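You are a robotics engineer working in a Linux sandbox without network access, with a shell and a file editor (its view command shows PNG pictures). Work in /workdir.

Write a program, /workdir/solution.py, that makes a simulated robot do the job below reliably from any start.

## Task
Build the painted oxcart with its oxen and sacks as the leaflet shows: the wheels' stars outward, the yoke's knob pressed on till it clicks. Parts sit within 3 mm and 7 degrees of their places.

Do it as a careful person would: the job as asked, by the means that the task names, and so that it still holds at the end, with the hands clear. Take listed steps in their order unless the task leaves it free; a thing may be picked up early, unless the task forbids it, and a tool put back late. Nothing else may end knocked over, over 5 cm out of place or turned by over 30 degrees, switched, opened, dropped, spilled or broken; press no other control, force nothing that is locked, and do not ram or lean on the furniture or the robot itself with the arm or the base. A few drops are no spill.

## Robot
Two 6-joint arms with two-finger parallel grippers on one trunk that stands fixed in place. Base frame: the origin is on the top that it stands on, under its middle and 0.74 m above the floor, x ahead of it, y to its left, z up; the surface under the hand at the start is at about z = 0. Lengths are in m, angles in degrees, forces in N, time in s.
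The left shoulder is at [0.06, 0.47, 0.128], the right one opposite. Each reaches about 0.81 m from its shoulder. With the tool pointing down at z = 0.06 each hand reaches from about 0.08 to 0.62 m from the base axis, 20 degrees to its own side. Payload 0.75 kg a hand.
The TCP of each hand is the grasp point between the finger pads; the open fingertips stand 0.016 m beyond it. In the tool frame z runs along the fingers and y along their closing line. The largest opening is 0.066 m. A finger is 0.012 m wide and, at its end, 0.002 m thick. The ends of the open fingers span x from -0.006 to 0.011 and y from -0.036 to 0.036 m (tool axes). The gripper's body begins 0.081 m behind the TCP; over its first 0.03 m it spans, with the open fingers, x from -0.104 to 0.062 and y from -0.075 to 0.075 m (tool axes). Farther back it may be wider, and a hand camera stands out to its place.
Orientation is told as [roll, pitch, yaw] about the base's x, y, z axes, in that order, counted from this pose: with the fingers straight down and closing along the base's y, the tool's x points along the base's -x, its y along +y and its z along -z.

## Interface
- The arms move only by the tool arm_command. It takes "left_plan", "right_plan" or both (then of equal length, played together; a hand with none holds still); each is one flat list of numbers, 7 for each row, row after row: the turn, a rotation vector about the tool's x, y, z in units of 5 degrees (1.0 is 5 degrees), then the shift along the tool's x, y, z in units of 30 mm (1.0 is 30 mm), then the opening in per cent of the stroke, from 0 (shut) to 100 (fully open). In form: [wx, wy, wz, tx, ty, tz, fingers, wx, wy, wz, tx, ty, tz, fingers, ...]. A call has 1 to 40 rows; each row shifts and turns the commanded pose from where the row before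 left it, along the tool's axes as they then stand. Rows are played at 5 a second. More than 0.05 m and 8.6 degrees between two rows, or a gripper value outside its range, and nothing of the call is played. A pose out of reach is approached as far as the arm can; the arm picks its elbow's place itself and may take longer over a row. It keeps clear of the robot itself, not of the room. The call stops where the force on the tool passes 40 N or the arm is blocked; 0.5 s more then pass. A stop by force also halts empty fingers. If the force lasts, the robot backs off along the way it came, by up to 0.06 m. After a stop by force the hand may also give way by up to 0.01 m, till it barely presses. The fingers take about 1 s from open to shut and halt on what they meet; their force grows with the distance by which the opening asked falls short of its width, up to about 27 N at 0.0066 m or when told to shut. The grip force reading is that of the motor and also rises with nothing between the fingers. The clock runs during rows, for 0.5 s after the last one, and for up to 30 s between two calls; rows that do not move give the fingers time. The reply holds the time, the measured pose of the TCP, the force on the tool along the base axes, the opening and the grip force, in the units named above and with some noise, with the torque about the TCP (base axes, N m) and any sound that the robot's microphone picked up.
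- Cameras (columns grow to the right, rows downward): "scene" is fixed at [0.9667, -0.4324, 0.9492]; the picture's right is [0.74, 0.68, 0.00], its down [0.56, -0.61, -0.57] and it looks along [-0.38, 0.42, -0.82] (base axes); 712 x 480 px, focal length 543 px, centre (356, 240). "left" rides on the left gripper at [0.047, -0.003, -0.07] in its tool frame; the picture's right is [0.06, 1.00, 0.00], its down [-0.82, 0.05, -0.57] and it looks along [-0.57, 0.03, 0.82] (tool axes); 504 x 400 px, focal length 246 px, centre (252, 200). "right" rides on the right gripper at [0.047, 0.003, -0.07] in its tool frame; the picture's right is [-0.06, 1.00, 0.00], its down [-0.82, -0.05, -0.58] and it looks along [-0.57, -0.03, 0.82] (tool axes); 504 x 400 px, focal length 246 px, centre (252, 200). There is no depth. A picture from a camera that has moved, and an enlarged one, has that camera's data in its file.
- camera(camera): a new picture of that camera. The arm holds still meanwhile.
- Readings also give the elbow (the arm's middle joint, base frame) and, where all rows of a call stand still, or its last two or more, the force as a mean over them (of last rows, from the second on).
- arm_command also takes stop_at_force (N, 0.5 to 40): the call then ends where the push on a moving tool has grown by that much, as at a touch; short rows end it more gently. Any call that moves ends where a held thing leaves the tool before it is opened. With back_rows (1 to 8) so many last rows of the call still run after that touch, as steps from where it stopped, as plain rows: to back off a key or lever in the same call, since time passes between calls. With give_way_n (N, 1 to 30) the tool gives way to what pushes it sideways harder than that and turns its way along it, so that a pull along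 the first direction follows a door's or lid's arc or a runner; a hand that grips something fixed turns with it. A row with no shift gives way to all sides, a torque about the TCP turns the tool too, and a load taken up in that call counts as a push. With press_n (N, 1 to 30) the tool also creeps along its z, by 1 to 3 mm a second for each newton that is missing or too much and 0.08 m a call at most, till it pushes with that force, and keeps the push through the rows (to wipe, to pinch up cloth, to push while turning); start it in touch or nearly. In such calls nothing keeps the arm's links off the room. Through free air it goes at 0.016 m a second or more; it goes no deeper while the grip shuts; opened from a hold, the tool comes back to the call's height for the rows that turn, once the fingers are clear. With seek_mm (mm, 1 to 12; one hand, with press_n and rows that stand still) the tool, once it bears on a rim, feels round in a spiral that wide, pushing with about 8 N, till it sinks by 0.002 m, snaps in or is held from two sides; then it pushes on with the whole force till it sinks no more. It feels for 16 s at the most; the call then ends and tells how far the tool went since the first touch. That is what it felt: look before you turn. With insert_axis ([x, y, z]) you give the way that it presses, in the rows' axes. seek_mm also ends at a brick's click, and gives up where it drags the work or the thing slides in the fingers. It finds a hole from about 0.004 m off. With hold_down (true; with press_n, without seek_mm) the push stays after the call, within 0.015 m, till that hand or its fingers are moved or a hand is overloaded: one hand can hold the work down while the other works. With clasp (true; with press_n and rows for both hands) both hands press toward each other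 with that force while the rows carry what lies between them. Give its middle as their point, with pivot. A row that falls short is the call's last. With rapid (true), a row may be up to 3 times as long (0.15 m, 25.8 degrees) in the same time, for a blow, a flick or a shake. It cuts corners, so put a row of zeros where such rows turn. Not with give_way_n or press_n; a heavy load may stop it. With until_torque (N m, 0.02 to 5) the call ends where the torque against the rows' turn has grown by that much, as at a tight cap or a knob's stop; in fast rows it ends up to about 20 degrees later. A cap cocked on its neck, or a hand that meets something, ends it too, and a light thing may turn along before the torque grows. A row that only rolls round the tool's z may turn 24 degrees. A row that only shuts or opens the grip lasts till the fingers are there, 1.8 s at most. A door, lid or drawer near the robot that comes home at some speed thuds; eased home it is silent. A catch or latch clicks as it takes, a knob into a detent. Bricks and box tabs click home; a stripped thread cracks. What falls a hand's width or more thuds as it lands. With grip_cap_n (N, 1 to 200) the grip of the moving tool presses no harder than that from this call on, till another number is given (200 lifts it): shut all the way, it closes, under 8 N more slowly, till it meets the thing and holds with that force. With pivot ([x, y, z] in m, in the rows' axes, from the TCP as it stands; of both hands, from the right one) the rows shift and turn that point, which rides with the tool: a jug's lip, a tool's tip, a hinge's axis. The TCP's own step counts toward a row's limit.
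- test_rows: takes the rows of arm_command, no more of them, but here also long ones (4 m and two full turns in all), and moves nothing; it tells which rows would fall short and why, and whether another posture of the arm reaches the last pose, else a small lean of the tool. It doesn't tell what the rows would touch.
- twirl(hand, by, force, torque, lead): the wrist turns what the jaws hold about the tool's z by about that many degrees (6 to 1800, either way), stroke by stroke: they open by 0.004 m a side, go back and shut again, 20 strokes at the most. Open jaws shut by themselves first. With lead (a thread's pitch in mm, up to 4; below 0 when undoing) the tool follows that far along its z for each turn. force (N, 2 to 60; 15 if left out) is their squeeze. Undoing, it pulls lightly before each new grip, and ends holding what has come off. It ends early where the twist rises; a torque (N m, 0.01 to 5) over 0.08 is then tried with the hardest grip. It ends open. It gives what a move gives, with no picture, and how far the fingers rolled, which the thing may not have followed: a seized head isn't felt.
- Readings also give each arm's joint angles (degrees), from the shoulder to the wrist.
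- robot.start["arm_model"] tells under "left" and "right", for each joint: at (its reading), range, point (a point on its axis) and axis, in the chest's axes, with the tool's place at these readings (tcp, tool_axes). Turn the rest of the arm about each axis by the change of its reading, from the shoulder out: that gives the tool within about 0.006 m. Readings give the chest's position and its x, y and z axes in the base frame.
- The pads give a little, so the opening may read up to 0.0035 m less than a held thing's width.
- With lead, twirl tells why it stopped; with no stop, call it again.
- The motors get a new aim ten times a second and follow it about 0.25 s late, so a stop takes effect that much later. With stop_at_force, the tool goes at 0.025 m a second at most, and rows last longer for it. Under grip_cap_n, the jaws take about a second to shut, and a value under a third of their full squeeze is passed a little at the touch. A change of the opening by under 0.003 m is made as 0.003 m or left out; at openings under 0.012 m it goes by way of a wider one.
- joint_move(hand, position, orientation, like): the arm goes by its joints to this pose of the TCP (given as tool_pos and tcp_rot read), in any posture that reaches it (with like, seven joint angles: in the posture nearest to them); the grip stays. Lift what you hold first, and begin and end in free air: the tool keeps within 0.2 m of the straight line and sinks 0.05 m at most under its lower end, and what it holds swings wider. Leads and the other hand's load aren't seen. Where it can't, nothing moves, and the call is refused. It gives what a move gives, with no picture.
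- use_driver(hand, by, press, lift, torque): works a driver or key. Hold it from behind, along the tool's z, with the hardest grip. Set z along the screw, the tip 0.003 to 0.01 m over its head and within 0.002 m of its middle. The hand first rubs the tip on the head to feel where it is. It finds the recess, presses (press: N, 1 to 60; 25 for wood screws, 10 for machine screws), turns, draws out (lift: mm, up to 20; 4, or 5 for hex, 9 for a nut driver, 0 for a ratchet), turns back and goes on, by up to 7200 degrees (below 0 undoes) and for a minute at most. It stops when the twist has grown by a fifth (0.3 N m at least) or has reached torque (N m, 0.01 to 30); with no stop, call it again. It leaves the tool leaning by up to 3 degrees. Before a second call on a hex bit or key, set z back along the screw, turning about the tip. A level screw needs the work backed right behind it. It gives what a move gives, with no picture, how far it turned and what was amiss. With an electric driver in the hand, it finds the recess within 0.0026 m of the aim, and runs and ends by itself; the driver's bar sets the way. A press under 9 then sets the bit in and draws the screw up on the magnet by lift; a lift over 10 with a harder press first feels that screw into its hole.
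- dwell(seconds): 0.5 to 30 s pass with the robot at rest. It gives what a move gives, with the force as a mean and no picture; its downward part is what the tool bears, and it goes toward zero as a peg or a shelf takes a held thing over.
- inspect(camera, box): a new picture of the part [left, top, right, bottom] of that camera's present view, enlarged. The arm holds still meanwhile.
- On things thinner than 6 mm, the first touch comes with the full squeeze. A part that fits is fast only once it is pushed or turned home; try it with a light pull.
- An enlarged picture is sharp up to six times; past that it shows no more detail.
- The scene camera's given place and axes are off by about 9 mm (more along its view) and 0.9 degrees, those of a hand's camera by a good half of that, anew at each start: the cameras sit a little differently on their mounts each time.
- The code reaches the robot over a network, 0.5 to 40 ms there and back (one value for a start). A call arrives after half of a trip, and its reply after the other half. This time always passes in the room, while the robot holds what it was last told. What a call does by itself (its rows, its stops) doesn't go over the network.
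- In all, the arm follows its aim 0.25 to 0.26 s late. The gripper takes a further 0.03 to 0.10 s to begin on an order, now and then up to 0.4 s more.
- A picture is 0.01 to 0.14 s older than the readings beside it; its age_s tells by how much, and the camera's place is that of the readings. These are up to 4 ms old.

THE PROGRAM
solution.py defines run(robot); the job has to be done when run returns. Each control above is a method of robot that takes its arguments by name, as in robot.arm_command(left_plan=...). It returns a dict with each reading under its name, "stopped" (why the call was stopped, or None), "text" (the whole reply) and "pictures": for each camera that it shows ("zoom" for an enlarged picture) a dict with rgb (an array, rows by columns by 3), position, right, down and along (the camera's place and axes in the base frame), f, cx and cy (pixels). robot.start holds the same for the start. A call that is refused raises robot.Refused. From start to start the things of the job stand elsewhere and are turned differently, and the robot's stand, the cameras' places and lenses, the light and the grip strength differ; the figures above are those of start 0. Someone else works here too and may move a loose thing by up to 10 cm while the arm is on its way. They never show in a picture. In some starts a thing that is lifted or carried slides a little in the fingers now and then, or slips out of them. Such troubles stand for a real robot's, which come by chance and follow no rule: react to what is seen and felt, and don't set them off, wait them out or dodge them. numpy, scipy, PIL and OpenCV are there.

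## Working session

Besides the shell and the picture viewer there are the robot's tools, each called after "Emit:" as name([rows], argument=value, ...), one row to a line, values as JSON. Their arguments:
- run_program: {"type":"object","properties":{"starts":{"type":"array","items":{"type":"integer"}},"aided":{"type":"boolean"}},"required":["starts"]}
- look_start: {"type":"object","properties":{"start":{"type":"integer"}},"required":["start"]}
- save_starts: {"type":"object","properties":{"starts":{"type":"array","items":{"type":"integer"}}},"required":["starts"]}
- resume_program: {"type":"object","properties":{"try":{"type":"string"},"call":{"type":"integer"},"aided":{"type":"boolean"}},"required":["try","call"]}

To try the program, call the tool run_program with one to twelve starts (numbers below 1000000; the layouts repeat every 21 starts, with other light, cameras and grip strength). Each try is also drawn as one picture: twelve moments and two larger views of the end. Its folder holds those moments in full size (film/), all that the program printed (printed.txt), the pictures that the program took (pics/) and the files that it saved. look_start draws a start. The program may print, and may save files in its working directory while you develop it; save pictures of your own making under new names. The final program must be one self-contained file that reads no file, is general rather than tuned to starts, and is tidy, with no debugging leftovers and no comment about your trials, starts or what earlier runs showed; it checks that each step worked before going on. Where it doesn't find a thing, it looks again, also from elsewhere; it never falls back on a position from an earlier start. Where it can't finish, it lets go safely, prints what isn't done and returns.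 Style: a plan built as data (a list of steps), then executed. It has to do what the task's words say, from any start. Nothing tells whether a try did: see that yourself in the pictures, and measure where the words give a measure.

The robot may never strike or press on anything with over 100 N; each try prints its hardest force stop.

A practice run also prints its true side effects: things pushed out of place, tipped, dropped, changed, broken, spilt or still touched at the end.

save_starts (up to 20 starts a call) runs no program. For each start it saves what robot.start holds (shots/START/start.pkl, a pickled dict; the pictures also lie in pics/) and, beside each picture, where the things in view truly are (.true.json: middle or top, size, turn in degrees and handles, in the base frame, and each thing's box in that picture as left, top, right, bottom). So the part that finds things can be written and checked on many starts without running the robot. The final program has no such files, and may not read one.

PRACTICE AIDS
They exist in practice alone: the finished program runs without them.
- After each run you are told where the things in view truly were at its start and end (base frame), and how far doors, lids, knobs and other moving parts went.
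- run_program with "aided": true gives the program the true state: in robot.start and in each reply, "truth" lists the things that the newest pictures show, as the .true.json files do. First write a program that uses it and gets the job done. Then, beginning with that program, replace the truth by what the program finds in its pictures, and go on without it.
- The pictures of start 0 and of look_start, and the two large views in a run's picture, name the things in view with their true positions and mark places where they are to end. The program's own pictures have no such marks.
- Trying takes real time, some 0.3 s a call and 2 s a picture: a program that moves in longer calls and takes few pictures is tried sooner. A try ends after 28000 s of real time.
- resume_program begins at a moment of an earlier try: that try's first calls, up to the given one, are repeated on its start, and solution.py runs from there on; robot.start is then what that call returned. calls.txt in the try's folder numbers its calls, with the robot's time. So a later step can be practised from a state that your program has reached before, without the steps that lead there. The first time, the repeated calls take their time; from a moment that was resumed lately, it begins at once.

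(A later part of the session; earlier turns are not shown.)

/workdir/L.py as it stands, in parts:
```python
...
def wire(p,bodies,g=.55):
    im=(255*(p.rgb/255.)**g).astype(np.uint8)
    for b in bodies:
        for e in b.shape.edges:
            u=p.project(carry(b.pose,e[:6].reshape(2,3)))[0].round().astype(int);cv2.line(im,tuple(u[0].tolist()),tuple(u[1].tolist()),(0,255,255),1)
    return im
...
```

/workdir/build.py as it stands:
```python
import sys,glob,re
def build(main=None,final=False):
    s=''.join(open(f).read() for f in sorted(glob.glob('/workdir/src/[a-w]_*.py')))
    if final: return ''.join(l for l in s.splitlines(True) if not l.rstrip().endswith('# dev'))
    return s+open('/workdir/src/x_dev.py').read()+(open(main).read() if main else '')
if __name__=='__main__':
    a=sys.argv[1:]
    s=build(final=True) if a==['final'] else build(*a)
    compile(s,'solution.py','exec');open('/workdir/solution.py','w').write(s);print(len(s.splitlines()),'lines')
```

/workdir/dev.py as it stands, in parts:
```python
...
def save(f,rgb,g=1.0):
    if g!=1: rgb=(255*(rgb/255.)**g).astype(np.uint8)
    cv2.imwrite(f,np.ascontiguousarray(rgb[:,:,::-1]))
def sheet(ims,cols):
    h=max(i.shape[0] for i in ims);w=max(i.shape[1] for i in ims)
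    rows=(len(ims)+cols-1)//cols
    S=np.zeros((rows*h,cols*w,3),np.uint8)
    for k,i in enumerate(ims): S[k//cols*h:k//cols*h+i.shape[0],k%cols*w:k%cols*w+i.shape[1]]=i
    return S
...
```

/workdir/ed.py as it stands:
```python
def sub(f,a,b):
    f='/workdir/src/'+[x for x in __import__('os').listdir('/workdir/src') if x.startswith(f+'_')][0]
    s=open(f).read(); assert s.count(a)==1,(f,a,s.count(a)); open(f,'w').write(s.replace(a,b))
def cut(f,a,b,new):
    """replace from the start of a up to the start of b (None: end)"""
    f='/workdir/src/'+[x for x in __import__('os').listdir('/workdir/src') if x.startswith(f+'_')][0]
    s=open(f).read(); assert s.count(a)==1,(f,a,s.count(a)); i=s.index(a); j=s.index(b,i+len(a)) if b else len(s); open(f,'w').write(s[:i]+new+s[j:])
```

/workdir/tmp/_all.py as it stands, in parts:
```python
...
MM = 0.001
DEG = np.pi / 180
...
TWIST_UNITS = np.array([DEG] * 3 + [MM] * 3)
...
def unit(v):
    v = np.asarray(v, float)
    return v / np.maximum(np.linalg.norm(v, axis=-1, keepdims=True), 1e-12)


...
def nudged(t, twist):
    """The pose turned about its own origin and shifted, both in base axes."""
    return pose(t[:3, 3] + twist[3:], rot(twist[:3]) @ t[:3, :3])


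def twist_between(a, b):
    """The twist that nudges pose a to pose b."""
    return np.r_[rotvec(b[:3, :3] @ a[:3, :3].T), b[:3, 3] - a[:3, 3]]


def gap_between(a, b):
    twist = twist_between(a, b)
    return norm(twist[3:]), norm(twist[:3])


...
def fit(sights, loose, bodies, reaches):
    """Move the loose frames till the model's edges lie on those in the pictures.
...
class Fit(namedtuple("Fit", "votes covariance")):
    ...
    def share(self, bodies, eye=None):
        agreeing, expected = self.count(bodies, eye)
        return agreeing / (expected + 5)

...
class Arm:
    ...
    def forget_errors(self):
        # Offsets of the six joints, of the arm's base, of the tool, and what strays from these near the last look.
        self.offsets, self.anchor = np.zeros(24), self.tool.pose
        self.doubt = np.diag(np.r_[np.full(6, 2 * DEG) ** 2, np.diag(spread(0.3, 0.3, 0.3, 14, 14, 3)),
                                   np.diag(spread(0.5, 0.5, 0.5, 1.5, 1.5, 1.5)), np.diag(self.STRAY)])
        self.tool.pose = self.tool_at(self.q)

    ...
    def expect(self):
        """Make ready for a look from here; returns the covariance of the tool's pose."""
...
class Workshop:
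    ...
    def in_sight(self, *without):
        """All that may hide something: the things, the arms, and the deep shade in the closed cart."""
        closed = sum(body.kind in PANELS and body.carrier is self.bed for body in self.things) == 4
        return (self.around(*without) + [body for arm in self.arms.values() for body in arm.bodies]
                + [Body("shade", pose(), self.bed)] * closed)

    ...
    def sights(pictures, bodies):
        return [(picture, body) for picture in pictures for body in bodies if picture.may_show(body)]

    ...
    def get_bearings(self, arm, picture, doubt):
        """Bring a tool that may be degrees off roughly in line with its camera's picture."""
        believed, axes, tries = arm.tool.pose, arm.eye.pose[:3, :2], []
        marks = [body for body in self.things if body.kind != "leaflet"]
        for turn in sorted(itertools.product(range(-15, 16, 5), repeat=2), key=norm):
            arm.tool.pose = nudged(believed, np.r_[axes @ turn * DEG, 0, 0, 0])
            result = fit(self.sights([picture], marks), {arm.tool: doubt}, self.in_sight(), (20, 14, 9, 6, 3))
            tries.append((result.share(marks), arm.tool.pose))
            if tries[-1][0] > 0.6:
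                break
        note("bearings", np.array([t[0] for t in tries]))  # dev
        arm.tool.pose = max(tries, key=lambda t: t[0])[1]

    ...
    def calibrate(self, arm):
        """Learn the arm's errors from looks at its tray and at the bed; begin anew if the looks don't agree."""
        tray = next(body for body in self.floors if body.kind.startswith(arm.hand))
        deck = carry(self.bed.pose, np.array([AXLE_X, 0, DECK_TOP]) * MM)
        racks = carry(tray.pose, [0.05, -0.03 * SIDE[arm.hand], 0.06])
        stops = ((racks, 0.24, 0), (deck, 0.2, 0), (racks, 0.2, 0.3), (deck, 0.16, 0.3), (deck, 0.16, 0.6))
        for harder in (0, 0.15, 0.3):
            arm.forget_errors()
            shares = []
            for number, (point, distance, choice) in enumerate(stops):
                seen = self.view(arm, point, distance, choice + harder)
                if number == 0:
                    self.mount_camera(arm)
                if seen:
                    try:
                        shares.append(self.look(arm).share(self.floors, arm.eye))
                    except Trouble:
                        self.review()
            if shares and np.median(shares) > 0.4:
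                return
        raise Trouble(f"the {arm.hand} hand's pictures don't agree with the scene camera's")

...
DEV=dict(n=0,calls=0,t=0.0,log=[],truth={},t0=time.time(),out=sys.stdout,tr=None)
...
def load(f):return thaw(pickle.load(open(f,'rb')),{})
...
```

Emit:
run_program(starts=[164,165,143,1047,2040,2041,2042,2043], aided=true)

```text
start 164: the program ran to its end; ended at 186 s after 133 calls; force stops 0; side effects: none; picture: runs/056_start164/film.png
truly, at the start (base frame, m): oxcart bed middle [0.503, 0.015, 0.056], turned 93.0 degrees; oxcart wheel middle [0.415, -0.409, 0.061], turned -92.0 degrees; linchpin middle [0.328, -0.315, 0.015], turned 62.0 degrees; grooved stake middle [0.52, -0.345, 0.045], turned 90.0 degrees; grooved stake middle [0.52, -0.285, 0.045], turned 90.0 degrees; cart side middle [0.415, -0.335, 0.034], turned -180.0 degrees; cart gate middle [0.375, -0.235, 0.04], turned 90.0 degrees; toy coffee sack middle [0.431, -0.271, 0.044], turned -161.0 degrees; white ox middle [0.613, -0.242, 0.05], turned 134.0 degrees; oxcart wheel middle [0.422, 0.415, 0.061], turned -90.0 degrees; linchpin middle [0.518, 0.38, 0.025], turned 91.0 degrees; grooved stake middle [0.526, 0.349, 0.045], turned 89.0 degrees; grooved stake middle [0.524, 0.289, 0.045], turned 89.0 degrees; cart side middle [0.42, 0.342, 0.034], turned 179.0 degrees; cart gate middle [0.378, 0.243, 0.04], turned 89.0 degrees; toy coffee sack middle [0.467, 0.175, 0.044], turned -109.0 degrees
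truly, at the end (base frame, m): oxcart bed middle [0.503, 0.015, 0.056], turned 93.0 degrees; oxcart wheel middle [0.415, -0.409, 0.061], turned -92.0 degrees; linchpin middle [0.328, -0.315, 0.015], turned 62.0 degrees; grooved stake middle [0.52, -0.345, 0.045], turned 90.0 degrees; grooved stake middle [0.52, -0.285, 0.045], turned 90.0 degrees; cart side middle [0.415, -0.335, 0.034], turned -180.0 degrees; cart gate middle [0.375, -0.235, 0.04], turned 90.0 degrees; toy coffee sack middle [0.431, -0.271, 0.044], turned -161.0 degrees; white ox middle [0.613, -0.242, 0.05], turned 134.0 degrees; oxcart wheel middle [0.422, 0.415, 0.061], turned -90.0 degrees; linchpin middle [0.518, 0.38, 0.025], turned 91.0 degrees; grooved stake middle [0.526, 0.349, 0.045], turned 89.0 degrees; grooved stake middle [0.524, 0.289, 0.045], turned 89.0 degrees; cart side middle [0.42, 0.342, 0.034], turned 179.0 degrees; cart gate middle [0.378, 0.243, 0.04], turned 89.0 degrees; toy coffee sack middle [0.467, 0.175, 0.044], turned -109.0 degrees

start 165: the program ran to its end; ended at 174 s after 141 calls; force stops 0; side effects: none; picture: runs/056_start165/film.png
truly, at the start (base frame, m): oxcart bed middle [0.494, -0.004, 0.056], turned 85.0 degrees; oxcart wheel middle [0.38, -0.408, 0.061], turned -95.0 degrees; linchpin middle [0.484, -0.381, 0.025], turned -86.0 degrees; grooved stake middle [0.489, -0.352, 0.045], turned 86.0 degrees; grooved stake middle [0.493, -0.292, 0.045], turned 86.0 degrees; cart side middle [0.385, -0.335, 0.034], turned 176.0 degrees; cart gate middle [0.351, -0.232, 0.04], turned 86.0 degrees; toy coffee sack middle [0.416, -0.175, 0.044], turned 35.0 degrees; white ox middle [0.582, -0.214, 0.05], turned -63.0 degrees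; oxcart wheel middle [0.408, 0.397, 0.061], turned -91.0 degrees; linchpin middle [0.566, 0.374, 0.025], turned 19.0 degrees; grooved stake middle [0.515, 0.337, 0.045], turned 92.0 degrees; grooved stake middle [0.516, 0.277, 0.045], turned 92.0 degrees; cart side middle [0.41, 0.324, 0.034], turned -178.0 degrees; cart gate middle [0.373, 0.223, 0.04], turned 92.0 degrees; toy coffee sack middle [0.619, 0.31, 0.044], turned 72.0 degrees
truly, at the end (base frame, m): oxcart bed middle [0.494, -0.004, 0.056], turned 85.0 degrees; oxcart wheel middle [0.38, -0.408, 0.061], turned -95.0 degrees; linchpin middle [0.484, -0.381, 0.025], turned -86.0 degrees; grooved stake middle [0.489, -0.352, 0.045], turned 86.0 degrees; grooved stake middle [0.493, -0.292, 0.045], turned 86.0 degrees; cart side middle [0.385, -0.335, 0.034], turned 176.0 degrees; cart gate middle [0.351, -0.232, 0.04], turned 86.0 degrees; toy coffee sack middle [0.416, -0.175, 0.044], turned 35.0 degrees; white ox middle [0.582, -0.214, 0.05], turned -63.0 degrees; oxcart wheel middle [0.408, 0.397, 0.061], turned -91.0 degrees; linchpin middle [0.566, 0.374, 0.025], turned 19.0 degrees; grooved stake middle [0.515, 0.337, 0.045], turned 92.0 degrees; grooved stake middle [0.516, 0.277, 0.045], turned 92.0 degrees; cart side middle [0.41, 0.324, 0.034], turned -178.0 degrees; cart gate middle [0.373, 0.223, 0.04], turned 92.0 degrees; toy coffee sack middle [0.619, 0.31, 0.044], turned 72.0 degrees

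start 143: the program ran to its end; ended at 208 s after 164 calls; force stops 0; side effects: none; picture: runs/056_start143/film.png
truly, at the start (base frame, m): oxcart bed middle [0.503, 0.015, 0.056], turned 93.0 degrees; oxcart wheel middle [0.415, -0.408, 0.061], turned -92.0 degrees; linchpin middle [0.328, -0.315, 0.015], turned 62.0 degrees; grooved stake middle [0.52, -0.345, 0.045], turned 90.0 degrees; grooved stake middle [0.52, -0.285, 0.045], turned 90.0 degrees; cart side middle [0.415, -0.335, 0.034], turned -180.0 degrees; cart gate middle [0.375, -0.235, 0.04], turned 90.0 degrees; toy coffee sack middle [0.431, -0.271, 0.044], turned -161.0 degrees; white ox middle [0.613, -0.241, 0.05], turned 134.0 degrees; oxcart wheel middle [0.422, 0.416, 0.061], turned -90.0 degrees; linchpin middle [0.518, 0.381, 0.025], turned 91.0 degrees; grooved stake middle [0.525, 0.349, 0.045], turned 89.0 degrees; grooved stake middle [0.524, 0.289, 0.045], turned 89.0 degrees; cart side middle [0.42, 0.342, 0.034], turned 179.0 degrees; cart gate middle [0.378, 0.243, 0.04], turned 89.0 degrees; toy coffee sack middle [0.467, 0.175, 0.044], turned -109.0 degrees
truly, at the end (base frame, m): oxcart bed middle [0.503, 0.015, 0.056], turned 93.0 degrees; oxcart wheel middle [0.415, -0.408, 0.061], turned -92.0 degrees; linchpin middle [0.328, -0.315, 0.015], turned 62.0 degrees; grooved stake middle [0.52, -0.345, 0.045], turned 90.0 degrees; grooved stake middle [0.52, -0.285, 0.045], turned 90.0 degrees; cart side middle [0.415, -0.335, 0.034], turned -180.0 degrees; cart gate middle [0.375, -0.235, 0.04], turned 90.0 degrees; toy coffee sack middle [0.431, -0.271, 0.044], turned -161.0 degrees; white ox middle [0.613, -0.241, 0.05], turned 134.0 degrees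; oxcart wheel middle [0.422, 0.416, 0.061], turned -90.0 degrees; linchpin middle [0.518, 0.381, 0.025], turned 91.0 degrees; grooved stake middle [0.525, 0.349, 0.045], turned 89.0 degrees; grooved stake middle [0.524, 0.289, 0.045], turned 89.0 degrees; cart side middle [0.42, 0.342, 0.034], turned 179.0 degrees; cart gate middle [0.378, 0.243, 0.04], turned 89.0 degrees; toy coffee sack middle [0.467, 0.175, 0.044], turned -109.0 degrees

start 1047: the program ran to its end; ended at 257 s after 231 calls; force stops 0; side effects: none; picture: runs/056_start1047/film.png
truly, at the start (base frame, m): oxcart bed middle [0.494, -0.004, 0.056], turned 85.0 degrees; oxcart wheel middle [0.38, -0.408, 0.061], turned -95.0 degrees; linchpin middle [0.484, -0.381, 0.025], turned -86.0 degrees; grooved stake middle [0.489, -0.352, 0.045], turned 86.0 degrees; grooved stake middle [0.493, -0.292, 0.045], turned 86.0 degrees; cart side middle [0.385, -0.335, 0.034], turned 176.0 degrees; cart gate middle [0.351, -0.232, 0.04], turned 86.0 degrees; toy coffee sack middle [0.416, -0.175, 0.044], turned 35.0 degrees; white ox middle [0.582, -0.214, 0.05], turned -63.0 degrees; oxcart wheel middle [0.408, 0.397, 0.061], turned -91.0 degrees; linchpin middle [0.566, 0.374, 0.025], turned 19.0 degrees; grooved stake middle [0.515, 0.337, 0.045], turned 92.0 degrees; grooved stake middle [0.516, 0.277, 0.045], turned 92.0 degrees; cart side middle [0.41, 0.324, 0.034], turned -178.0 degrees; cart gate middle [0.373, 0.223, 0.04], turned 92.0 degrees; toy coffee sack middle [0.619, 0.31, 0.044], turned 72.0 degrees
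truly, at the end (base frame, m): oxcart bed middle [0.494, -0.004, 0.056], turned 85.0 degrees; oxcart wheel middle [0.38, -0.408, 0.061], turned -95.0 degrees; linchpin middle [0.484, -0.381, 0.025], turned -86.0 degrees; grooved stake middle [0.489, -0.352, 0.045], turned 86.0 degrees; grooved stake middle [0.493, -0.292, 0.045], turned 86.0 degrees; cart side middle [0.385, -0.335, 0.034], turned 176.0 degrees; cart gate middle [0.351, -0.232, 0.04], turned 86.0 degrees; toy coffee sack middle [0.416, -0.175, 0.044], turned 35.0 degrees; white ox middle [0.582, -0.214, 0.05], turned -63.0 degrees; oxcart wheel middle [0.408, 0.397, 0.061], turned -91.0 degrees; linchpin middle [0.566, 0.374, 0.025], turned 19.0 degrees; grooved stake middle [0.515, 0.337, 0.045], turned 92.0 degrees; grooved stake middle [0.516, 0.277, 0.045], turned 92.0 degrees; cart side middle [0.41, 0.324, 0.034], turned -178.0 degrees; cart gate middle [0.373, 0.223, 0.04], turned 92.0 degrees; toy coffee sack middle [0.619, 0.31, 0.044], turned 72.0 degrees

start 2040: the program ran to its end; ended at 187 s after 145 calls; force stops 0; side effects: none; picture: runs/056_start2040/film.png
truly, at the start (base frame, m): oxcart bed middle [0.505, -0.018, 0.056], turned 91.0 degrees; oxcart wheel middle [0.415, -0.409, 0.061], turned -91.0 degrees; grooved stake middle [0.52, -0.345, 0.045], turned 90.0 degrees; grooved stake middle [0.52, -0.285, 0.045], turned 90.0 degrees; cart side middle [0.415, -0.335, 0.034], turned -180.0 degrees; cart gate middle [0.375, -0.235, 0.04], turned 90.0 degrees; toy coffee sack middle [0.469, -0.178, 0.044], turned 6.0 degrees; white ox middle [0.569, -0.188, 0.05], turned -130.0 degrees; oxcart wheel middle [0.434, 0.414, 0.061], turned -92.0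 degrees; linchpin middle [0.451, 0.23, 0.025], turned -104.0 degrees; grooved stake middle [0.535, 0.345, 0.045], turned 87.0 degrees; grooved stake middle [0.532, 0.285, 0.045], turned 87.0 degrees; cart side middle [0.43, 0.341, 0.034], turned 177.0 degrees; cart gate middle [0.384, 0.243, 0.04], turned 87.0 degrees; toy coffee sack middle [0.612, 0.288, 0.044], turned -93.0 degrees; black ox middle [0.516, 0.106, 0.028], turned -175.0 degrees
truly, at the end (base frame, m): oxcart bed middle [0.505, -0.018, 0.056], turned 91.0 degrees; oxcart wheel middle [0.415, -0.409, 0.061], turned -91.0 degrees; linchpin middle [0.339, -0.376, 0.015], turned 36.0 degrees; grooved stake middle [0.52, -0.345, 0.045], turned 90.0 degrees; grooved stake middle [0.52, -0.285, 0.045], turned 90.0 degrees; cart side middle [0.415, -0.335, 0.034], turned -180.0 degrees; cart gate middle [0.375, -0.235, 0.04], turned 90.0 degrees; toy coffee sack middle [0.469, -0.178, 0.044], turned 6.0 degrees; white ox middle [0.569, -0.188, 0.05], turned -130.0 degrees; oxcart wheel middle [0.434, 0.414, 0.061], turned -92.0 degrees; linchpin middle [0.451, 0.23, 0.025], turned -104.0 degrees; grooved stake middle [0.535, 0.345, 0.045], turned 87.0 degrees; grooved stake middle [0.532, 0.285, 0.045], turned 87.0 degrees; cart side middle [0.43, 0.341, 0.034], turned 177.0 degrees; cart gate middle [0.384, 0.243, 0.04], turned 87.0 degrees; toy coffee sack middle [0.612, 0.288, 0.044], turned -93.0 degrees

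start 2041: the program ran to its end; ended at 187 s after 135 calls; force stops 0; side effects: none; picture: runs/056_start2041/film.png
truly, at the start (base frame, m): oxcart bed middle [0.476, 0.036, 0.056], turned 87.0 degrees; oxcart wheel middle [0.399, -0.365, 0.061], turned -88.0 degrees; linchpin middle [0.337, -0.318, 0.025], turned -94.0 degrees; grooved stake middle [0.5, -0.296, 0.045], turned 93.0 degrees; grooved stake middle [0.497, -0.236, 0.045], turned 93.0 degrees; cart side middle [0.395, -0.291, 0.034], turned -177.0 degrees; cart gate middle [0.35, -0.194, 0.04], turned 93.0 degrees; toy coffee sack middle [0.436, -0.209, 0.044], turned 37.0 degrees; white ox middle [0.573, -0.159, 0.05], turned -169.0 degrees; oxcart wheel middle [0.408, 0.457, 0.061], turned -83.0 degrees; linchpin middle [0.635, 0.279, 0.025], turned -167.0 degrees; grooved stake middle [0.521, 0.407, 0.045], turned 97.0 degrees; grooved stake middle [0.528, 0.348, 0.045], turned 97.0 degrees; cart side middle [0.418, 0.384, 0.034], turned -173.0 degrees; cart gate middle [0.39, 0.28, 0.04], turned 97.0 degrees; toy coffee sack middle [0.464, 0.317, 0.044], turned 94.0 degrees
truly, at the end (base frame, m): oxcart bed middle [0.476, 0.036, 0.056], turned 87.0 degrees; oxcart wheel middle [0.399, -0.365, 0.061], turned -88.0 degrees; linchpin middle [0.337, -0.318, 0.025], turned -94.0 degrees; grooved stake middle [0.5, -0.296, 0.045], turned 93.0 degrees; grooved stake middle [0.497, -0.236, 0.045], turned 93.0 degrees; cart side middle [0.395, -0.291, 0.034], turned -177.0 degrees; cart gate middle [0.35, -0.194, 0.04], turned 93.0 degrees; toy coffee sack middle [0.436, -0.209, 0.044], turned 37.0 degrees; white ox middle [0.573, -0.159, 0.05], turned -169.0 degrees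; oxcart wheel middle [0.408, 0.457, 0.061], turned -83.0 degrees; linchpin middle [0.635, 0.279, 0.025], turned -167.0 degrees; grooved stake middle [0.521, 0.407, 0.045], turned 97.0 degrees; grooved stake middle [0.528, 0.348, 0.045], turned 97.0 degrees; cart side middle [0.418, 0.384, 0.034], turned -173.0 degrees; cart gate middle [0.39, 0.28, 0.04], turned 97.0 degrees; toy coffee sack middle [0.464, 0.317, 0.044], turned 94.0 degrees

start 2042: the program ran to its end; ended at 206 s after 146 calls; force stops 0; side effects: none; picture: runs/056_start2042/film.png
truly, at the start (base frame, m): oxcart bed middle [0.478, 0.02, 0.056], turned -96.0 degrees; oxcart wheel middle [0.351, -0.388, 0.061], turned -101.0 degrees; linchpin middle [0.436, -0.377, 0.025], turned 76.0 degrees; grooved stake middle [0.464, -0.341, 0.045], turned 81.0 degrees; grooved stake middle [0.474, -0.282, 0.045], turned 81.0 degrees; cart side middle [0.362, -0.315, 0.034], turned 171.0 degrees; cart gate middle [0.338, -0.21, 0.04], turned 81.0 degrees; toy coffee sack middle [0.425, -0.209, 0.044], turned 131.0 degrees; white ox middle [0.529, -0.181, 0.05], turned -158.0 degrees; oxcart wheel middle [0.415, 0.409, 0.061], turned -90.0 degrees; linchpin middle [0.602, 0.414, 0.025], turned 118.0 degrees; grooved stake middle [0.52, 0.345, 0.045], turned 90.0 degrees; grooved stake middle [0.52, 0.285, 0.045], turned 90.0 degrees; cart side middle [0.415, 0.335, 0.034], turned -180.0 degrees; cart gate middle [0.375, 0.235, 0.04], turned 90.0 degrees; toy coffee sack middle [0.499, 0.185, 0.044], turned 67.0 degrees
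truly, at the end (base frame, m): oxcart bed middle [0.478, 0.02, 0.056], turned -96.0 degrees; oxcart wheel middle [0.351, -0.388, 0.061], turned -101.0 degrees; linchpin middle [0.436, -0.377, 0.025], turned 76.0 degrees; grooved stake middle [0.464, -0.341, 0.045], turned 81.0 degrees; grooved stake middle [0.474, -0.282, 0.045], turned 81.0 degrees; cart side middle [0.362, -0.315, 0.034], turned 171.0 degrees; cart gate middle [0.338, -0.21, 0.04], turned 81.0 degrees; toy coffee sack middle [0.425, -0.209, 0.044], turned 131.0 degrees; white ox middle [0.529, -0.181, 0.05], turned -158.0 degrees; oxcart wheel middle [0.415, 0.409, 0.061], turned -90.0 degrees; linchpin middle [0.602, 0.414, 0.025], turned 118.0 degrees; grooved stake middle [0.52, 0.345, 0.045], turned 90.0 degrees; grooved stake middle [0.52, 0.285, 0.045], turned 90.0 degrees; cart side middle [0.415, 0.335, 0.034], turned -180.0 degrees; cart gate middle [0.375, 0.235, 0.04], turned 90.0 degrees; toy coffee sack middle [0.499, 0.185, 0.044], turned 67.0 degrees

start 2043: the program ran to its end; ended at 185 s after 132 calls; force stops 0; side effects: none; picture: runs/056_start2043/film.png
truly, at the start (base frame, m): oxcart bed middle [0.497, 0.019, 0.056], turned 91.0 degrees; oxcart wheel middle [0.415, -0.408, 0.061], turned -91.0 degrees; linchpin middle [0.557, -0.342, 0.025], turned 54.0 degrees; grooved stake middle [0.52, -0.345, 0.045], turned 90.0 degrees; grooved stake middle [0.52, -0.285, 0.045], turned 90.0 degrees; cart side middle [0.415, -0.335, 0.034], turned -180.0 degrees; cart gate middle [0.375, -0.235, 0.04], turned 90.0 degrees; toy coffee sack middle [0.474, -0.189, 0.044], turned 87.0 degrees; white ox middle [0.598, -0.173, 0.05], turned 143.0 degrees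; oxcart wheel middle [0.435, 0.409, 0.061], turned -92.0 degrees; linchpin middle [0.649, 0.408, 0.025], turned -76.0 degrees; grooved stake middle [0.539, 0.344, 0.045], turned 89.0 degrees; grooved stake middle [0.538, 0.284, 0.045], turned 89.0 degrees; cart side middle [0.434, 0.336, 0.034], turned 179.0 degrees; cart gate middle [0.392, 0.237, 0.04], turned 89.0 degrees; toy coffee sack middle [0.594, 0.397, 0.044], turned 84.0 degrees
truly, at the end (base frame, m): oxcart bed middle [0.497, 0.019, 0.056], turned 91.0 degrees; oxcart wheel middle [0.415, -0.408, 0.061], turned -91.0 degrees; linchpin middle [0.557, -0.342, 0.025], turned 54.0 degrees; grooved stake middle [0.52, -0.345, 0.045], turned 90.0 degrees; grooved stake middle [0.52, -0.285, 0.045], turned 90.0 degrees; cart side middle [0.415, -0.335, 0.034], turned -180.0 degrees; cart gate middle [0.375, -0.235, 0.04], turned 90.0 degrees; toy coffee sack middle [0.474, -0.189, 0.044], turned 87.0 degrees; white ox middle [0.598, -0.173, 0.05], turned 143.0 degrees; oxcart wheel middle [0.435, 0.409, 0.061], turned -92.0 degrees; linchpin middle [0.649, 0.408, 0.025], turned -76.0 degrees; grooved stake middle [0.539, 0.344, 0.045], turned 89.0 degrees; grooved stake middle [0.538, 0.284, 0.045], turned 89.0 degrees; cart side middle [0.434, 0.336, 0.034], turned 179.0 degrees; cart gate middle [0.392, 0.237, 0.04], turned 89.0 degrees; toy coffee sack middle [0.594, 0.397, 0.044], turned 84.0 degrees
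```

```bash
cd /workdir; for s in 164 165 143 1047 2040 2041 2042 2043; do echo "== $s"; W=130 ./G 56 $s 0 9999 "bearings|!|TROUBLE|spot bed"; grep -E "look[0-9]+ " runs/056_start$s/out.txt | sed 's/.*share //' | awk '{printf "%s ",$1}'; echo; done; cut -c1-135 tmp/o1.txt | sed 's/  */ /g; s/\[[^]]*\] q/q/'
```

```text
== 164
[6 16] spot bed scene 0.66
[25 27] bearings [0.25 0.24 0.19 0.88]
[47 66] bearings [0.85]
[119 143] ! prepared True [] 192.23
[127 168] ! glance bed [ 3.36 -1.96 1.29] [ 1.54 0.85 -0.57]
[133 186] ! glance leaflet [-101.47 83.29 -0.17] [ -0.32 -35.77 -3.45]
0.76 0.88 0.63 0.81 0.75 0.77 0.9 0.63 0.79 0.77 0.81 0.74 0.83 0.88 0.83 0.9 0.77 0.95 
== 165
[6 16] spot bed scene 0.05
[15 16] spot bed scene 0.3
[34 31] bearings [0.64]
[56 65] bearings [0.7]
[127 132] ! prepared True [] 192.16
[135 156] ! glance bed [-4.72 -4.16 0.24] [ 1.43 1.94 -2.31]
[141 174] ! glance leaflet [50.75 1.37 0.54] [ 0.72 -43.07 1.18]
0.72 0.66 0.61 0.72 0.78 0.76 0.84 0.91 0.85 0.83 0.91 0.81 0.86 0.88 0.46 0.87 0.92 0.94 
== 143
[6 16] spot bed scene 0.66
[25 27] bearings [0.27 0.08 0.23 0.66]
[47 69] bearings [0.77]
[122 144] ! lost linchpin
[150 167] ! prepared True [] 223.53
[158 190] ! glance bed [ 1.78 -2.14 0.57] [ 2.65 -0.85 -1.24]
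[164 208] ! glance leaflet [-94.08 81.53 -0.14] [ 1.44 -53.18 -3.29]
0.55 0.74 0.34 0.58 0.48 0.78 0.88 0.68 0.62 0.65 0.72 0.75 0.85 0.54 0.78 0.72 0.82 0.56 0.96 0.72 0.81 0.84 
== 1047
[7 15] spot bed scene 0.47
[26 28] bearings [0.68]
[48 58] bearings [0.78]
[102 105] ! lost sack
[217 215] ! prepared True [] 314.78
[225 239] ! glance bed [ 0.15 -1.06 -1.91] [ 1.42 4.19 -2.58]
[231 257] ! glance leaflet [34.5 23.87 -0.14] [-54.73 -86.71 0.01]
0.61 0.77 0.65 0.83 0.71 0.61 0.77 0.77 0.79 0.67 0.93 0.85 0.81 0.84 0.73 0.88 0.86 0.86 0.79 0.81 0.8 0.87 0.92 0.84 0.84 
== 2040
[6 13] spot bed scene 0.73
[25 25] bearings [0.87]
[47 61] bearings [0.68]
[83 96] ! lost linchpin
[131 146] ! prepared True [] 206.57
[139 169] ! glance bed [ 0.73 -0.05 -0.36] [ 0.04 -0.41 -0.66]
[145 187] ! glance leaflet [-65.56 82.72 -2.2 ] [ -0.47 -42.02 -1.97]
0.78 0.85 0.68 0.7 0.77 0.8 0.79 0.66 0.88 0.65 0.77 0.92 0.69 0.82 0.91 0.85 0.89 0.92 0.85 0.82 
== 2041
[6 15] spot bed scene 0.82
[25 27] bearings [0.75]
[47 62] bearings [0.74]
[121 146] ! prepared True [] 196.35
[129 169] ! glance bed [ 2.03 0.51 -0.59] [ 3.28 3.99 -0.68]
[135 187] ! glance leaflet [-0.84 4.27 -0.37] [ 177.58 -168.48 5.69]
0.61 0.95 0.79 0.81 0.71 0.59 0.88 0.81 0.76 0.79 0.91 0.81 0.76 0.83 0.76 0.81 0.91 0.89 
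== 2042
[6 15] spot bed scene 0.58
[25 27] bearings [0.81]
[47 63] bearings [0.78]
[132 163] ! prepared True [] 217.98
[140 188] ! glance bed [-2.88 3.29 2.98] [ 0.11 -0.46 0.23]
[146 206] ! glance leaflet [-94.45 84.79 0.07] [ -0.34 -54.06 0.6 ]
0.77 0.9 0.74 0.91 0.82 0.83 0.8 0.77 0.75 0.72 0.84 0.85 0.84 0.88 0.9 0.77 0.94 0.86 0.82 
== 2043
[6 16] spot bed scene 0.68
[25 27] bearings [0.73]
[47 62] bearings [0.79]
[118 142] ! prepared True [] 188.96
[126 167] ! glance bed [-0.96 -1.62 0.39] [ 2.57 -0.13 -0.83]
[132 185] ! glance leaflet [45.64 44.66 0.64] [-59.79 -86.06 -0.32]
0.67 0.76 0.79 0.73 0.94 0.84 0.87 0.77 0.91 0.81 0.92 0.88 0.78 0.68 0.64 0.86 0.92 0.88 
2000 q [0.66 0.72 0.84 0.94] bed [-7. -5. -1.] [7. 8. 8. 8.] share [0.91 0.77 0.83 0.95] 3
2001 q [0.53 0.84 0.71 0.88] bed [ 4. 5. -0.] [6. 6. 6. 5.] share [0.78 0.79 0.83 0.73] 3
2002 q [0.79 0.79 0.7 0.8 ] bed [ -3. -24. -1.] [26. 26. 26. 27.] share [0.79 0.69 0.73 0.83] 3
2003 q [0.8 0.62 0.79 0.95] bed [ 3. 8. -1.] [9. 9. 9. 8.] share [0.87 0.65 0.77 0.95] 3
2004 q [0.74 0.77 0.62 0.97] bed [ 1. -3. -1.] [4. 4. 3. 3.] share [0.87 0.84 0.66 0.97] 3
2005 q [0.76 0.83 0.67 0.83] bed [13. -9. -0.] [24. 20. 10. 14.] share [0.88 0.86 0.78 0.76] 3
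2006 q [0.78 0.84 0.83 0.86] bed [-16. -17. -0.] [25. 26. 25. 26.] share [0.82 0.75 0.82 0.84] 3
2007 q [0.81 0.65 0.8 0.96] bed [ 5. -4. -1.] [6. 6. 6. 6.] share [0.8 0.72 0.82 0.9 ] 3
2008 q [0.84 0.69 0.77 0.73] bed [-9. 7. -1.] [ 9. 10. 13. 12.] share [0.87 0.69 0.7 0.87] 3
2009 q [0.65 0.84 0.79 0.98] bed [ 5. -1. -1.] [6. 5. 4. 5.] share [0.81 0.82 0.87 0.96] 3
2010 q [0.81 0.81 0.59 0.79] bed [-9. 22. -1.] [26. 26. 24. 24.] share [0.85 0.82 0.77 0.81] 3
2011 q [0.7 0.63 0.73 0.97] bed [-12. 2. -1.] [12. 12. 15. 14.] share [0.84 0.71 0.69 0.97] 3
2012 q [0.87 0.84 0.73 0.89] bed [-6. -2. -0.] [9. 8. 2. 4.] share [0.88 0.7 0.78 0.95] 3
2013 q [0.68 0.68 0.68 0.96] bed [ 2. 0. -0.] [1. 1. 5. 4.] share [0.81 0.68 0.65 0.84] 3
2014 q [0.72 0.74 0.79 0.96] bed [ 4. 10. -1.] [11. 12. 15. 14.] share [0.91 0.75 0.76 0.94] 4
2015 q [0.64 0.62 0.78 0.97] bed [ 2. 4. -1.] [10. 8. 6. 3.] share [0.88 0.7 0.78 0.97] 3
2016 q [0.73 0.67 0.81 0.93] bed [-11. 4. -1.] [ 9. 10. 15. 13.] share [0.87 0.72 0.77 0.86] 4
2017 q [0.79 0.79 0.77 0.97] bed [-5. 2. -0.] [8. 7. 6. 6.] share [0.88 0.86 0.78 0.93] 4
2018 q [0.76 0.76 0.72 0.75] bed [-8. -9. -0.] [14. 13. 14. 14.] share [0.81 0.66 0.77 0.79] 3
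2019 q [0.72 0.73 0.76 0.91] bed [19. -6. -1.] [14. 16. 25. 23.] share [0.88 0.74 0.83 0.91] 2
2020 q [0.83 0.6 0.78 0.95] bed [ 6. 3. -1.] [7. 7. 8. 7.] share [0.79 0.67 0.76 0.94] 3
2021 q [0.65 0.66 0.71 0.89] bed [-7. -8. -1.] [10. 10. 16. 14.] share [0.9 0.74 0.68 0.96] 4
2022 q [0.71 0.8 0.75 0.86] bed [-5. 1. -0.] [7. 7. 5. 5.] share [0.78 0.71 0.82 0.76] 5
2023 q [0.67 0.77 0.7 0.97] bed [10. -7. -0.] [14. 14. 11. 11.] share [0.84 0.81 0.76 0.97] 4
2024 q [0.81 0.82 0.72 0.96] bed [ 6. 12. -0.] [13. 13. 14. 13.] share [0.85 0.83 0.84 0.92] 3
2025 q [0.84 0.74 0.65 0.96] bed [ 6. -6. -1.] [11. 10. 7. 7.] share [0.84 0.77 0.75 0.97] 2
2026 q [0.79 0.77 0.7 0.97] bed [ 3. 3. -1.] [3. 5. 5. 5.] share [0.84 0.74 0.8 0.97] 3
2027 q [0.52 0.78 0.78 0.96] bed [-10. -11. -1.] [12. 14. 20. 19.] share [0.81 0.75 0.75 0.95] 5
2028 q [0.66 0.81 0.68 0.97] bed [-11. -1. -1.] [15. 12. 7. 9.] share [0.82 0.77 0.79 0.97] 3
2029 q [0.87 0.6 0.75 0.94] bed [ 8. -2. -1.] [ 6. 6. 11. 10.] share [0.87 0.65 0.84 0.93] 3
2030 q [0.67 0.81 0.63 0.97] bed [ -1. -13. -1.] [14. 13. 13. 14.] share [0.84 0.86 0.75 0.97] 3
2031 q [0.75 0.82 0.67 0.96] bed [ 4. -7. -0.] [ 9. 8. 10. 9.] share [0.77 0.81 0.72 0.97] 2
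2032 q [0.59 0.66 0.81 0.93] bed [ 3. 8. -1.] [ 9. 10. 10. 10.] share [0.74 0.61 0.75 0.81] 3
2033 q [0.81 0.72 0.75 0.82] bed [-8. 4. -1.] [13. 12. 6. 8.] share [0.83 0.71 0.82 0.92] 3
2034 q [0.81 0.71 0.71 0.93] bed [ 8. 14. -1.] [15. 16. 20. 18.] share [0.88 0.75 0.68 0.81] 3
2035 q [0.74 0.78 0.75 0.85] bed [-13. 5. -1.] [18. 17. 11. 12.] share [0.84 0.84 0.84 0.76] 3
2036 q [0.79 0.68 0.66 0.97] bed [-5. -1. -1.] [9. 8. 5. 6.] share [0.78 0.76 0.78 0.88] 2
2037 q [0.68 0.83 0.79 0.86] bed [-15. -5. -0.] [19. 18. 12. 13.] share [0.85 0.77 0.83 0.96] 3
2038 q [0.61 0.74 0.81 0.73] bed [ 9. 3. -1.] [ 7. 7. 11. 9.] share [0.74 0.77 0.64 0.76] 3
2039 q [0.75 0.8 0.74 0.96] bed [-0. 1. -0.] [5. 3. 3. 2.] share [0.88 0.8 0.8 0.9 ] 3
164 q [0.68 0.75 0.73 0.9 ] bed [ 8. 11. -0.] [12. 12. 14. 13.] share [0.88 0.82 0.78 0.95] 2
1004 q [0.79 0.84 0.64 0.93] bed [12. -1. -1.] [14. 13. 11. 11.] share [0.87 0.74 0.79 0.97] 3
1025 q [0.8 0.76 0.83 0.88] bed [-2. -1. -1.] [2. 1. 5. 5.] share [0.78 0.79 0.73 0.83] 4
1046 q [0.69 0.74 0.72 0.87] bed [-13. 2. -0.] [16. 15. 12. 14.] share [0.85 0.83 0.77 0.86] 3
1067 q [0.71 0.81 0.74 0.91] bed [ 4. 13. -1.] [13. 14. 16. 15.] share [0.88 0.77 0.77 0.86] 3
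1088 q [0.71 0.8 0.83 0.94] bed [-7. 2. -1.] [7. 7. 7. 7.] share [0.85 0.79 0.86 0.95] 5
1109 q [0.71 0.73 0.71 0.89] bed [ 5. 5. -0.] [8. 7. 6. 6.] share [0.85 0.76 0.84 0.96] 4
1130 q [0.58 0.74 0.68 0.94] bed [11. -0. -0.] [19. 16. 4. 7.] share [0.88 0.71 0.81 0.94] 5
1151 q [0.67 0.59 0.3 0.3 0.71] bed [ 3. -9. -1.] [17. 15. 11. 12.] share [0.83 0.73 0.7 0.84] 8
```

```bash
cd /workdir && cat > tmp/ed18.py <<'E'
from ed import *
sub('h','np.median(shares) > 0.4:','np.median(shares) > 0.44 - harder / 2:')
sub('h','"""Bring a tool that may be degrees off','"""Bring a tool that may be many degrees off')
E
PYTHONPATH=. python3 tmp/ed18.py; cat > tmp/t34.py <<'E'
from L import *
k=sys.argv[1];rng=np.random.default_rng(int(k));DEV['out']=open('/dev/null','w');t0=time.time()
for f in sorted(glob.glob(f'runs/056*/look00{k}.pkl'))+sorted(glob.glob(f'runs/047*/look00{k}.pkl'))[:10]:
    shop,arm,P,marks,parts,tr=load(f)
    true=arm.tool.pose;arm.forget_errors();doubt=arm.expect();o=[]
    for _ in range(2):
        arm.tool.pose=nudged(true,np.r_[unit(rng.normal(size=3))*12*DEG,unit(rng.normal(size=3))*.03]);t=time.time()
        shop.get_bearings(arm,P[1],doubt);g=gap_between(true,arm.tool.pose);o.append('%.0fmm %.1fdeg %.0fs'%(g[0]/MM,g[1]/DEG,time.time()-t))
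    print(f[5:18],*o,sep=' | ',flush=True)
    if time.time()-t0>130:break
E
(./py tmp/t34.py 1 > tmp/o1.txt 2>&1 & ./py tmp/t34.py 6 > tmp/o2.txt 2>&1; wait); cat tmp/o1.txt tmp/o2.txt
```

```text
056_start1047 | 1mm 0.2deg 6s | 2mm 0.4deg 1s
056_start143/ | 14mm 3.9deg 2s | 14mm 3.9deg 1s
056_start164/ | 1mm 0.2deg 0s | 1mm 0.3deg 3s
056_start165/ | 2mm 0.6deg 2s | 2mm 0.8deg 0s
056_start2040 | 3mm 0.9deg 1s | 2mm 0.3deg 0s
056_start2041 | 6mm 2.3deg 0s | 1mm 0.3deg 1s
056_start2042 | 2mm 0.3deg 2s | 2mm 0.4deg 2s
056_start2043 | 3mm 0.7deg 3s | 2mm 0.5deg 1s
047_start126/ | 0mm 0.1deg 1s | 7mm 2.7deg 5s
047_start127/ | 1mm 0.3deg 1s | 1mm 0.2deg 1s
047_start128/ | 2mm 0.8deg 2s | 1mm 0.1deg 5s
047_start130/ | 1mm 0.1deg 2s | 9mm 3.2deg 3s
047_start132/ | 1mm 0.1deg 0s | 1mm 0.1deg 0s
047_start134/ | 2mm 0.4deg 0s | 2mm 0.5deg 0s
047_start135/ | 1mm 0.2deg 2s | 1mm 0.2deg 0s
047_start136/ | 1mm 0.3deg 1s | 1mm 0.3deg 1s
047_start138/ | 2mm 0.4deg 1s | 4mm 1.0deg 1s
047_start141/ | 1mm 0.3deg 2s | 1mm 0.2deg 0s
056_start1047 | 6mm 1.3deg 1s | 6mm 1.3deg 0s
056_start143/ | 1mm 0.1deg 0s | 1mm 0.1deg 0s
056_start164/ | 1mm 0.2deg 0s | 1mm 0.2deg 2s
056_start165/ | 2mm 0.3deg 2s | 3mm 1.0deg 2s
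056_start2040 | 2mm 0.6deg 4s | 2mm 0.6deg 4s
056_start2041 | 2mm 0.4deg 2s | 2mm 0.5deg 5s
056_start2042 | 1mm 0.2deg 1s | 7mm 2.4deg 1s
056_start2043 | 1mm 0.3deg 5s | 1mm 0.3deg 0s
047_start126/ | 0mm 0.1deg 1s | 42mm 4.9deg 5s
047_start127/ | 8mm 3.0deg 0s | 1mm 0.2deg 3s
047_start128/ | 24mm 4.5deg 6s | 1mm 0.2deg 2s
047_start130/ | 2mm 0.4deg 7s | 3mm 0.7deg 2s
047_start132/ | 1mm 0.2deg 2s | 1mm 0.2deg 0s
047_start134/ | 1mm 0.1deg 0s | 1mm 0.1deg 1s
047_start135/ | 2mm 0.6deg 0s | 2mm 0.6deg 0s
047_start136/ | 2mm 0.4deg 0s | 2mm 0.5deg 0s
047_start138/ | 1mm 0.1deg 1s | 1mm 0.1deg 0s
047_start141/ | 2mm 0.5deg 0s | 2mm 0.5deg 1s
```

```bash
cd /workdir && W=130 ./G 56 143 0 9999 "look[0-9]+ left"; cat > tmp/t35.py <<'E'
from L import *
shop,arm,P,marks,parts,tr=load('runs/056_start143/look001.pkl')
rec=arm.tool.pose;o=[wire(P[1],[b for b in shop.things if b.kind in('bed','left tray','side','gate')])]
arm.forget_errors();doubt=arm.expect();raw=arm.tool.pose;M=[b for b in shop.things if b.kind!='leaflet']
shop.get_bearings(arm,P[1],doubt);print('recorded',twist_between(raw,rec)/TWIST_UNITS);print(twist_between(raw,arm.tool.pose)/TWIST_UNITS)
for _ in range(4):
    r=fit(shop.sights([P[1]],M),{arm.tool:doubt},shop.in_sight(),(20,14,9,6,3));print(r.share(M),r.share(shop.floors),twist_between(raw,arm.tool.pose)/TWIST_UNITS)
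o.append(wire(P[1],[b for b in shop.things if b.kind in('bed','left tray','side','gate')]))
save('tmp/m1.png',sheet(o,2))
E
./py tmp/t35.py
```

```text
[25 27] look1 left dtool [ 5.9 0.42 3.67 -15.36 22.75 3.98] share 0.55 0.63
[28 33] look2 left dtool [ 2.99 0.73 -1.48 -11.88 -10.33 -9.89] share 0.74 0.74
[31 42] look3 left dtool [ 2.14 -0.35 -0.36 -0.62 -6.7 0.71] share 0.34 0.65
[34 46] look4 left dtool [-1.18 -1.1 -0.74 -3.66 0.86 2.41] share 0.58 0.71
[37 52] look5 left dtool [ 0.51 -0.22 0.21 0.17 -1.9 0.14] share 0.48 0.74
[100 128] look14 left dtool [ 0.15 0.08 -0.28 -0.93 0.73 -1.46] share 0.54 0.69
[105 131] look15 left dtool [ 0.6 0.25 0.21 0.03 -3.33 0.11] share 0.78 0.67
[110 136] look16 left dtool [-0.12 0.14 -0.09 -2.38 -1.17 -1.03] share 0.72 0.65
[115 141] look17 left dtool [ 1.04 0.35 -0.11 -1.46 -5.71 -2.79] share 0.82 0.62
[120 144] look18 left dtool [ 0.45 0.44 -0.34 -1.69 -1.31 -1.01] share 0.56 0.58
[125 150] look19 left dtool [ 1.19 0.19 -0.06 0.41 -4.85 0.15] share 0.96 0.69
[131 153] look20 left dtool [ 0.37 -0.26 0.17 -0.22 -0.77 -0.98] share 0.72 0.7
[0 0] bearings [0.26 0.08 0.22 0.81]
recorded [  5.9    0.42   3.67 -15.36  22.75   3.98]
[  9.73   0.59   2.78 -15.28   8.49   1.74]
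0.8100890207715133 0.8148148148148148 [  9.84   0.6    2.76 -15.26   8.11   1.76]
0.8044444444444444 0.8024691358024691 [  9.84   0.6    2.76 -15.26   8.11   1.76]
0.8074074074074075 0.808641975308642 [  9.84   0.6    2.76 -15.27   8.13   1.76]
0.8103703703703704 0.8148148148148148 [  9.84   0.6    2.76 -15.26   8.11   1.76]
```

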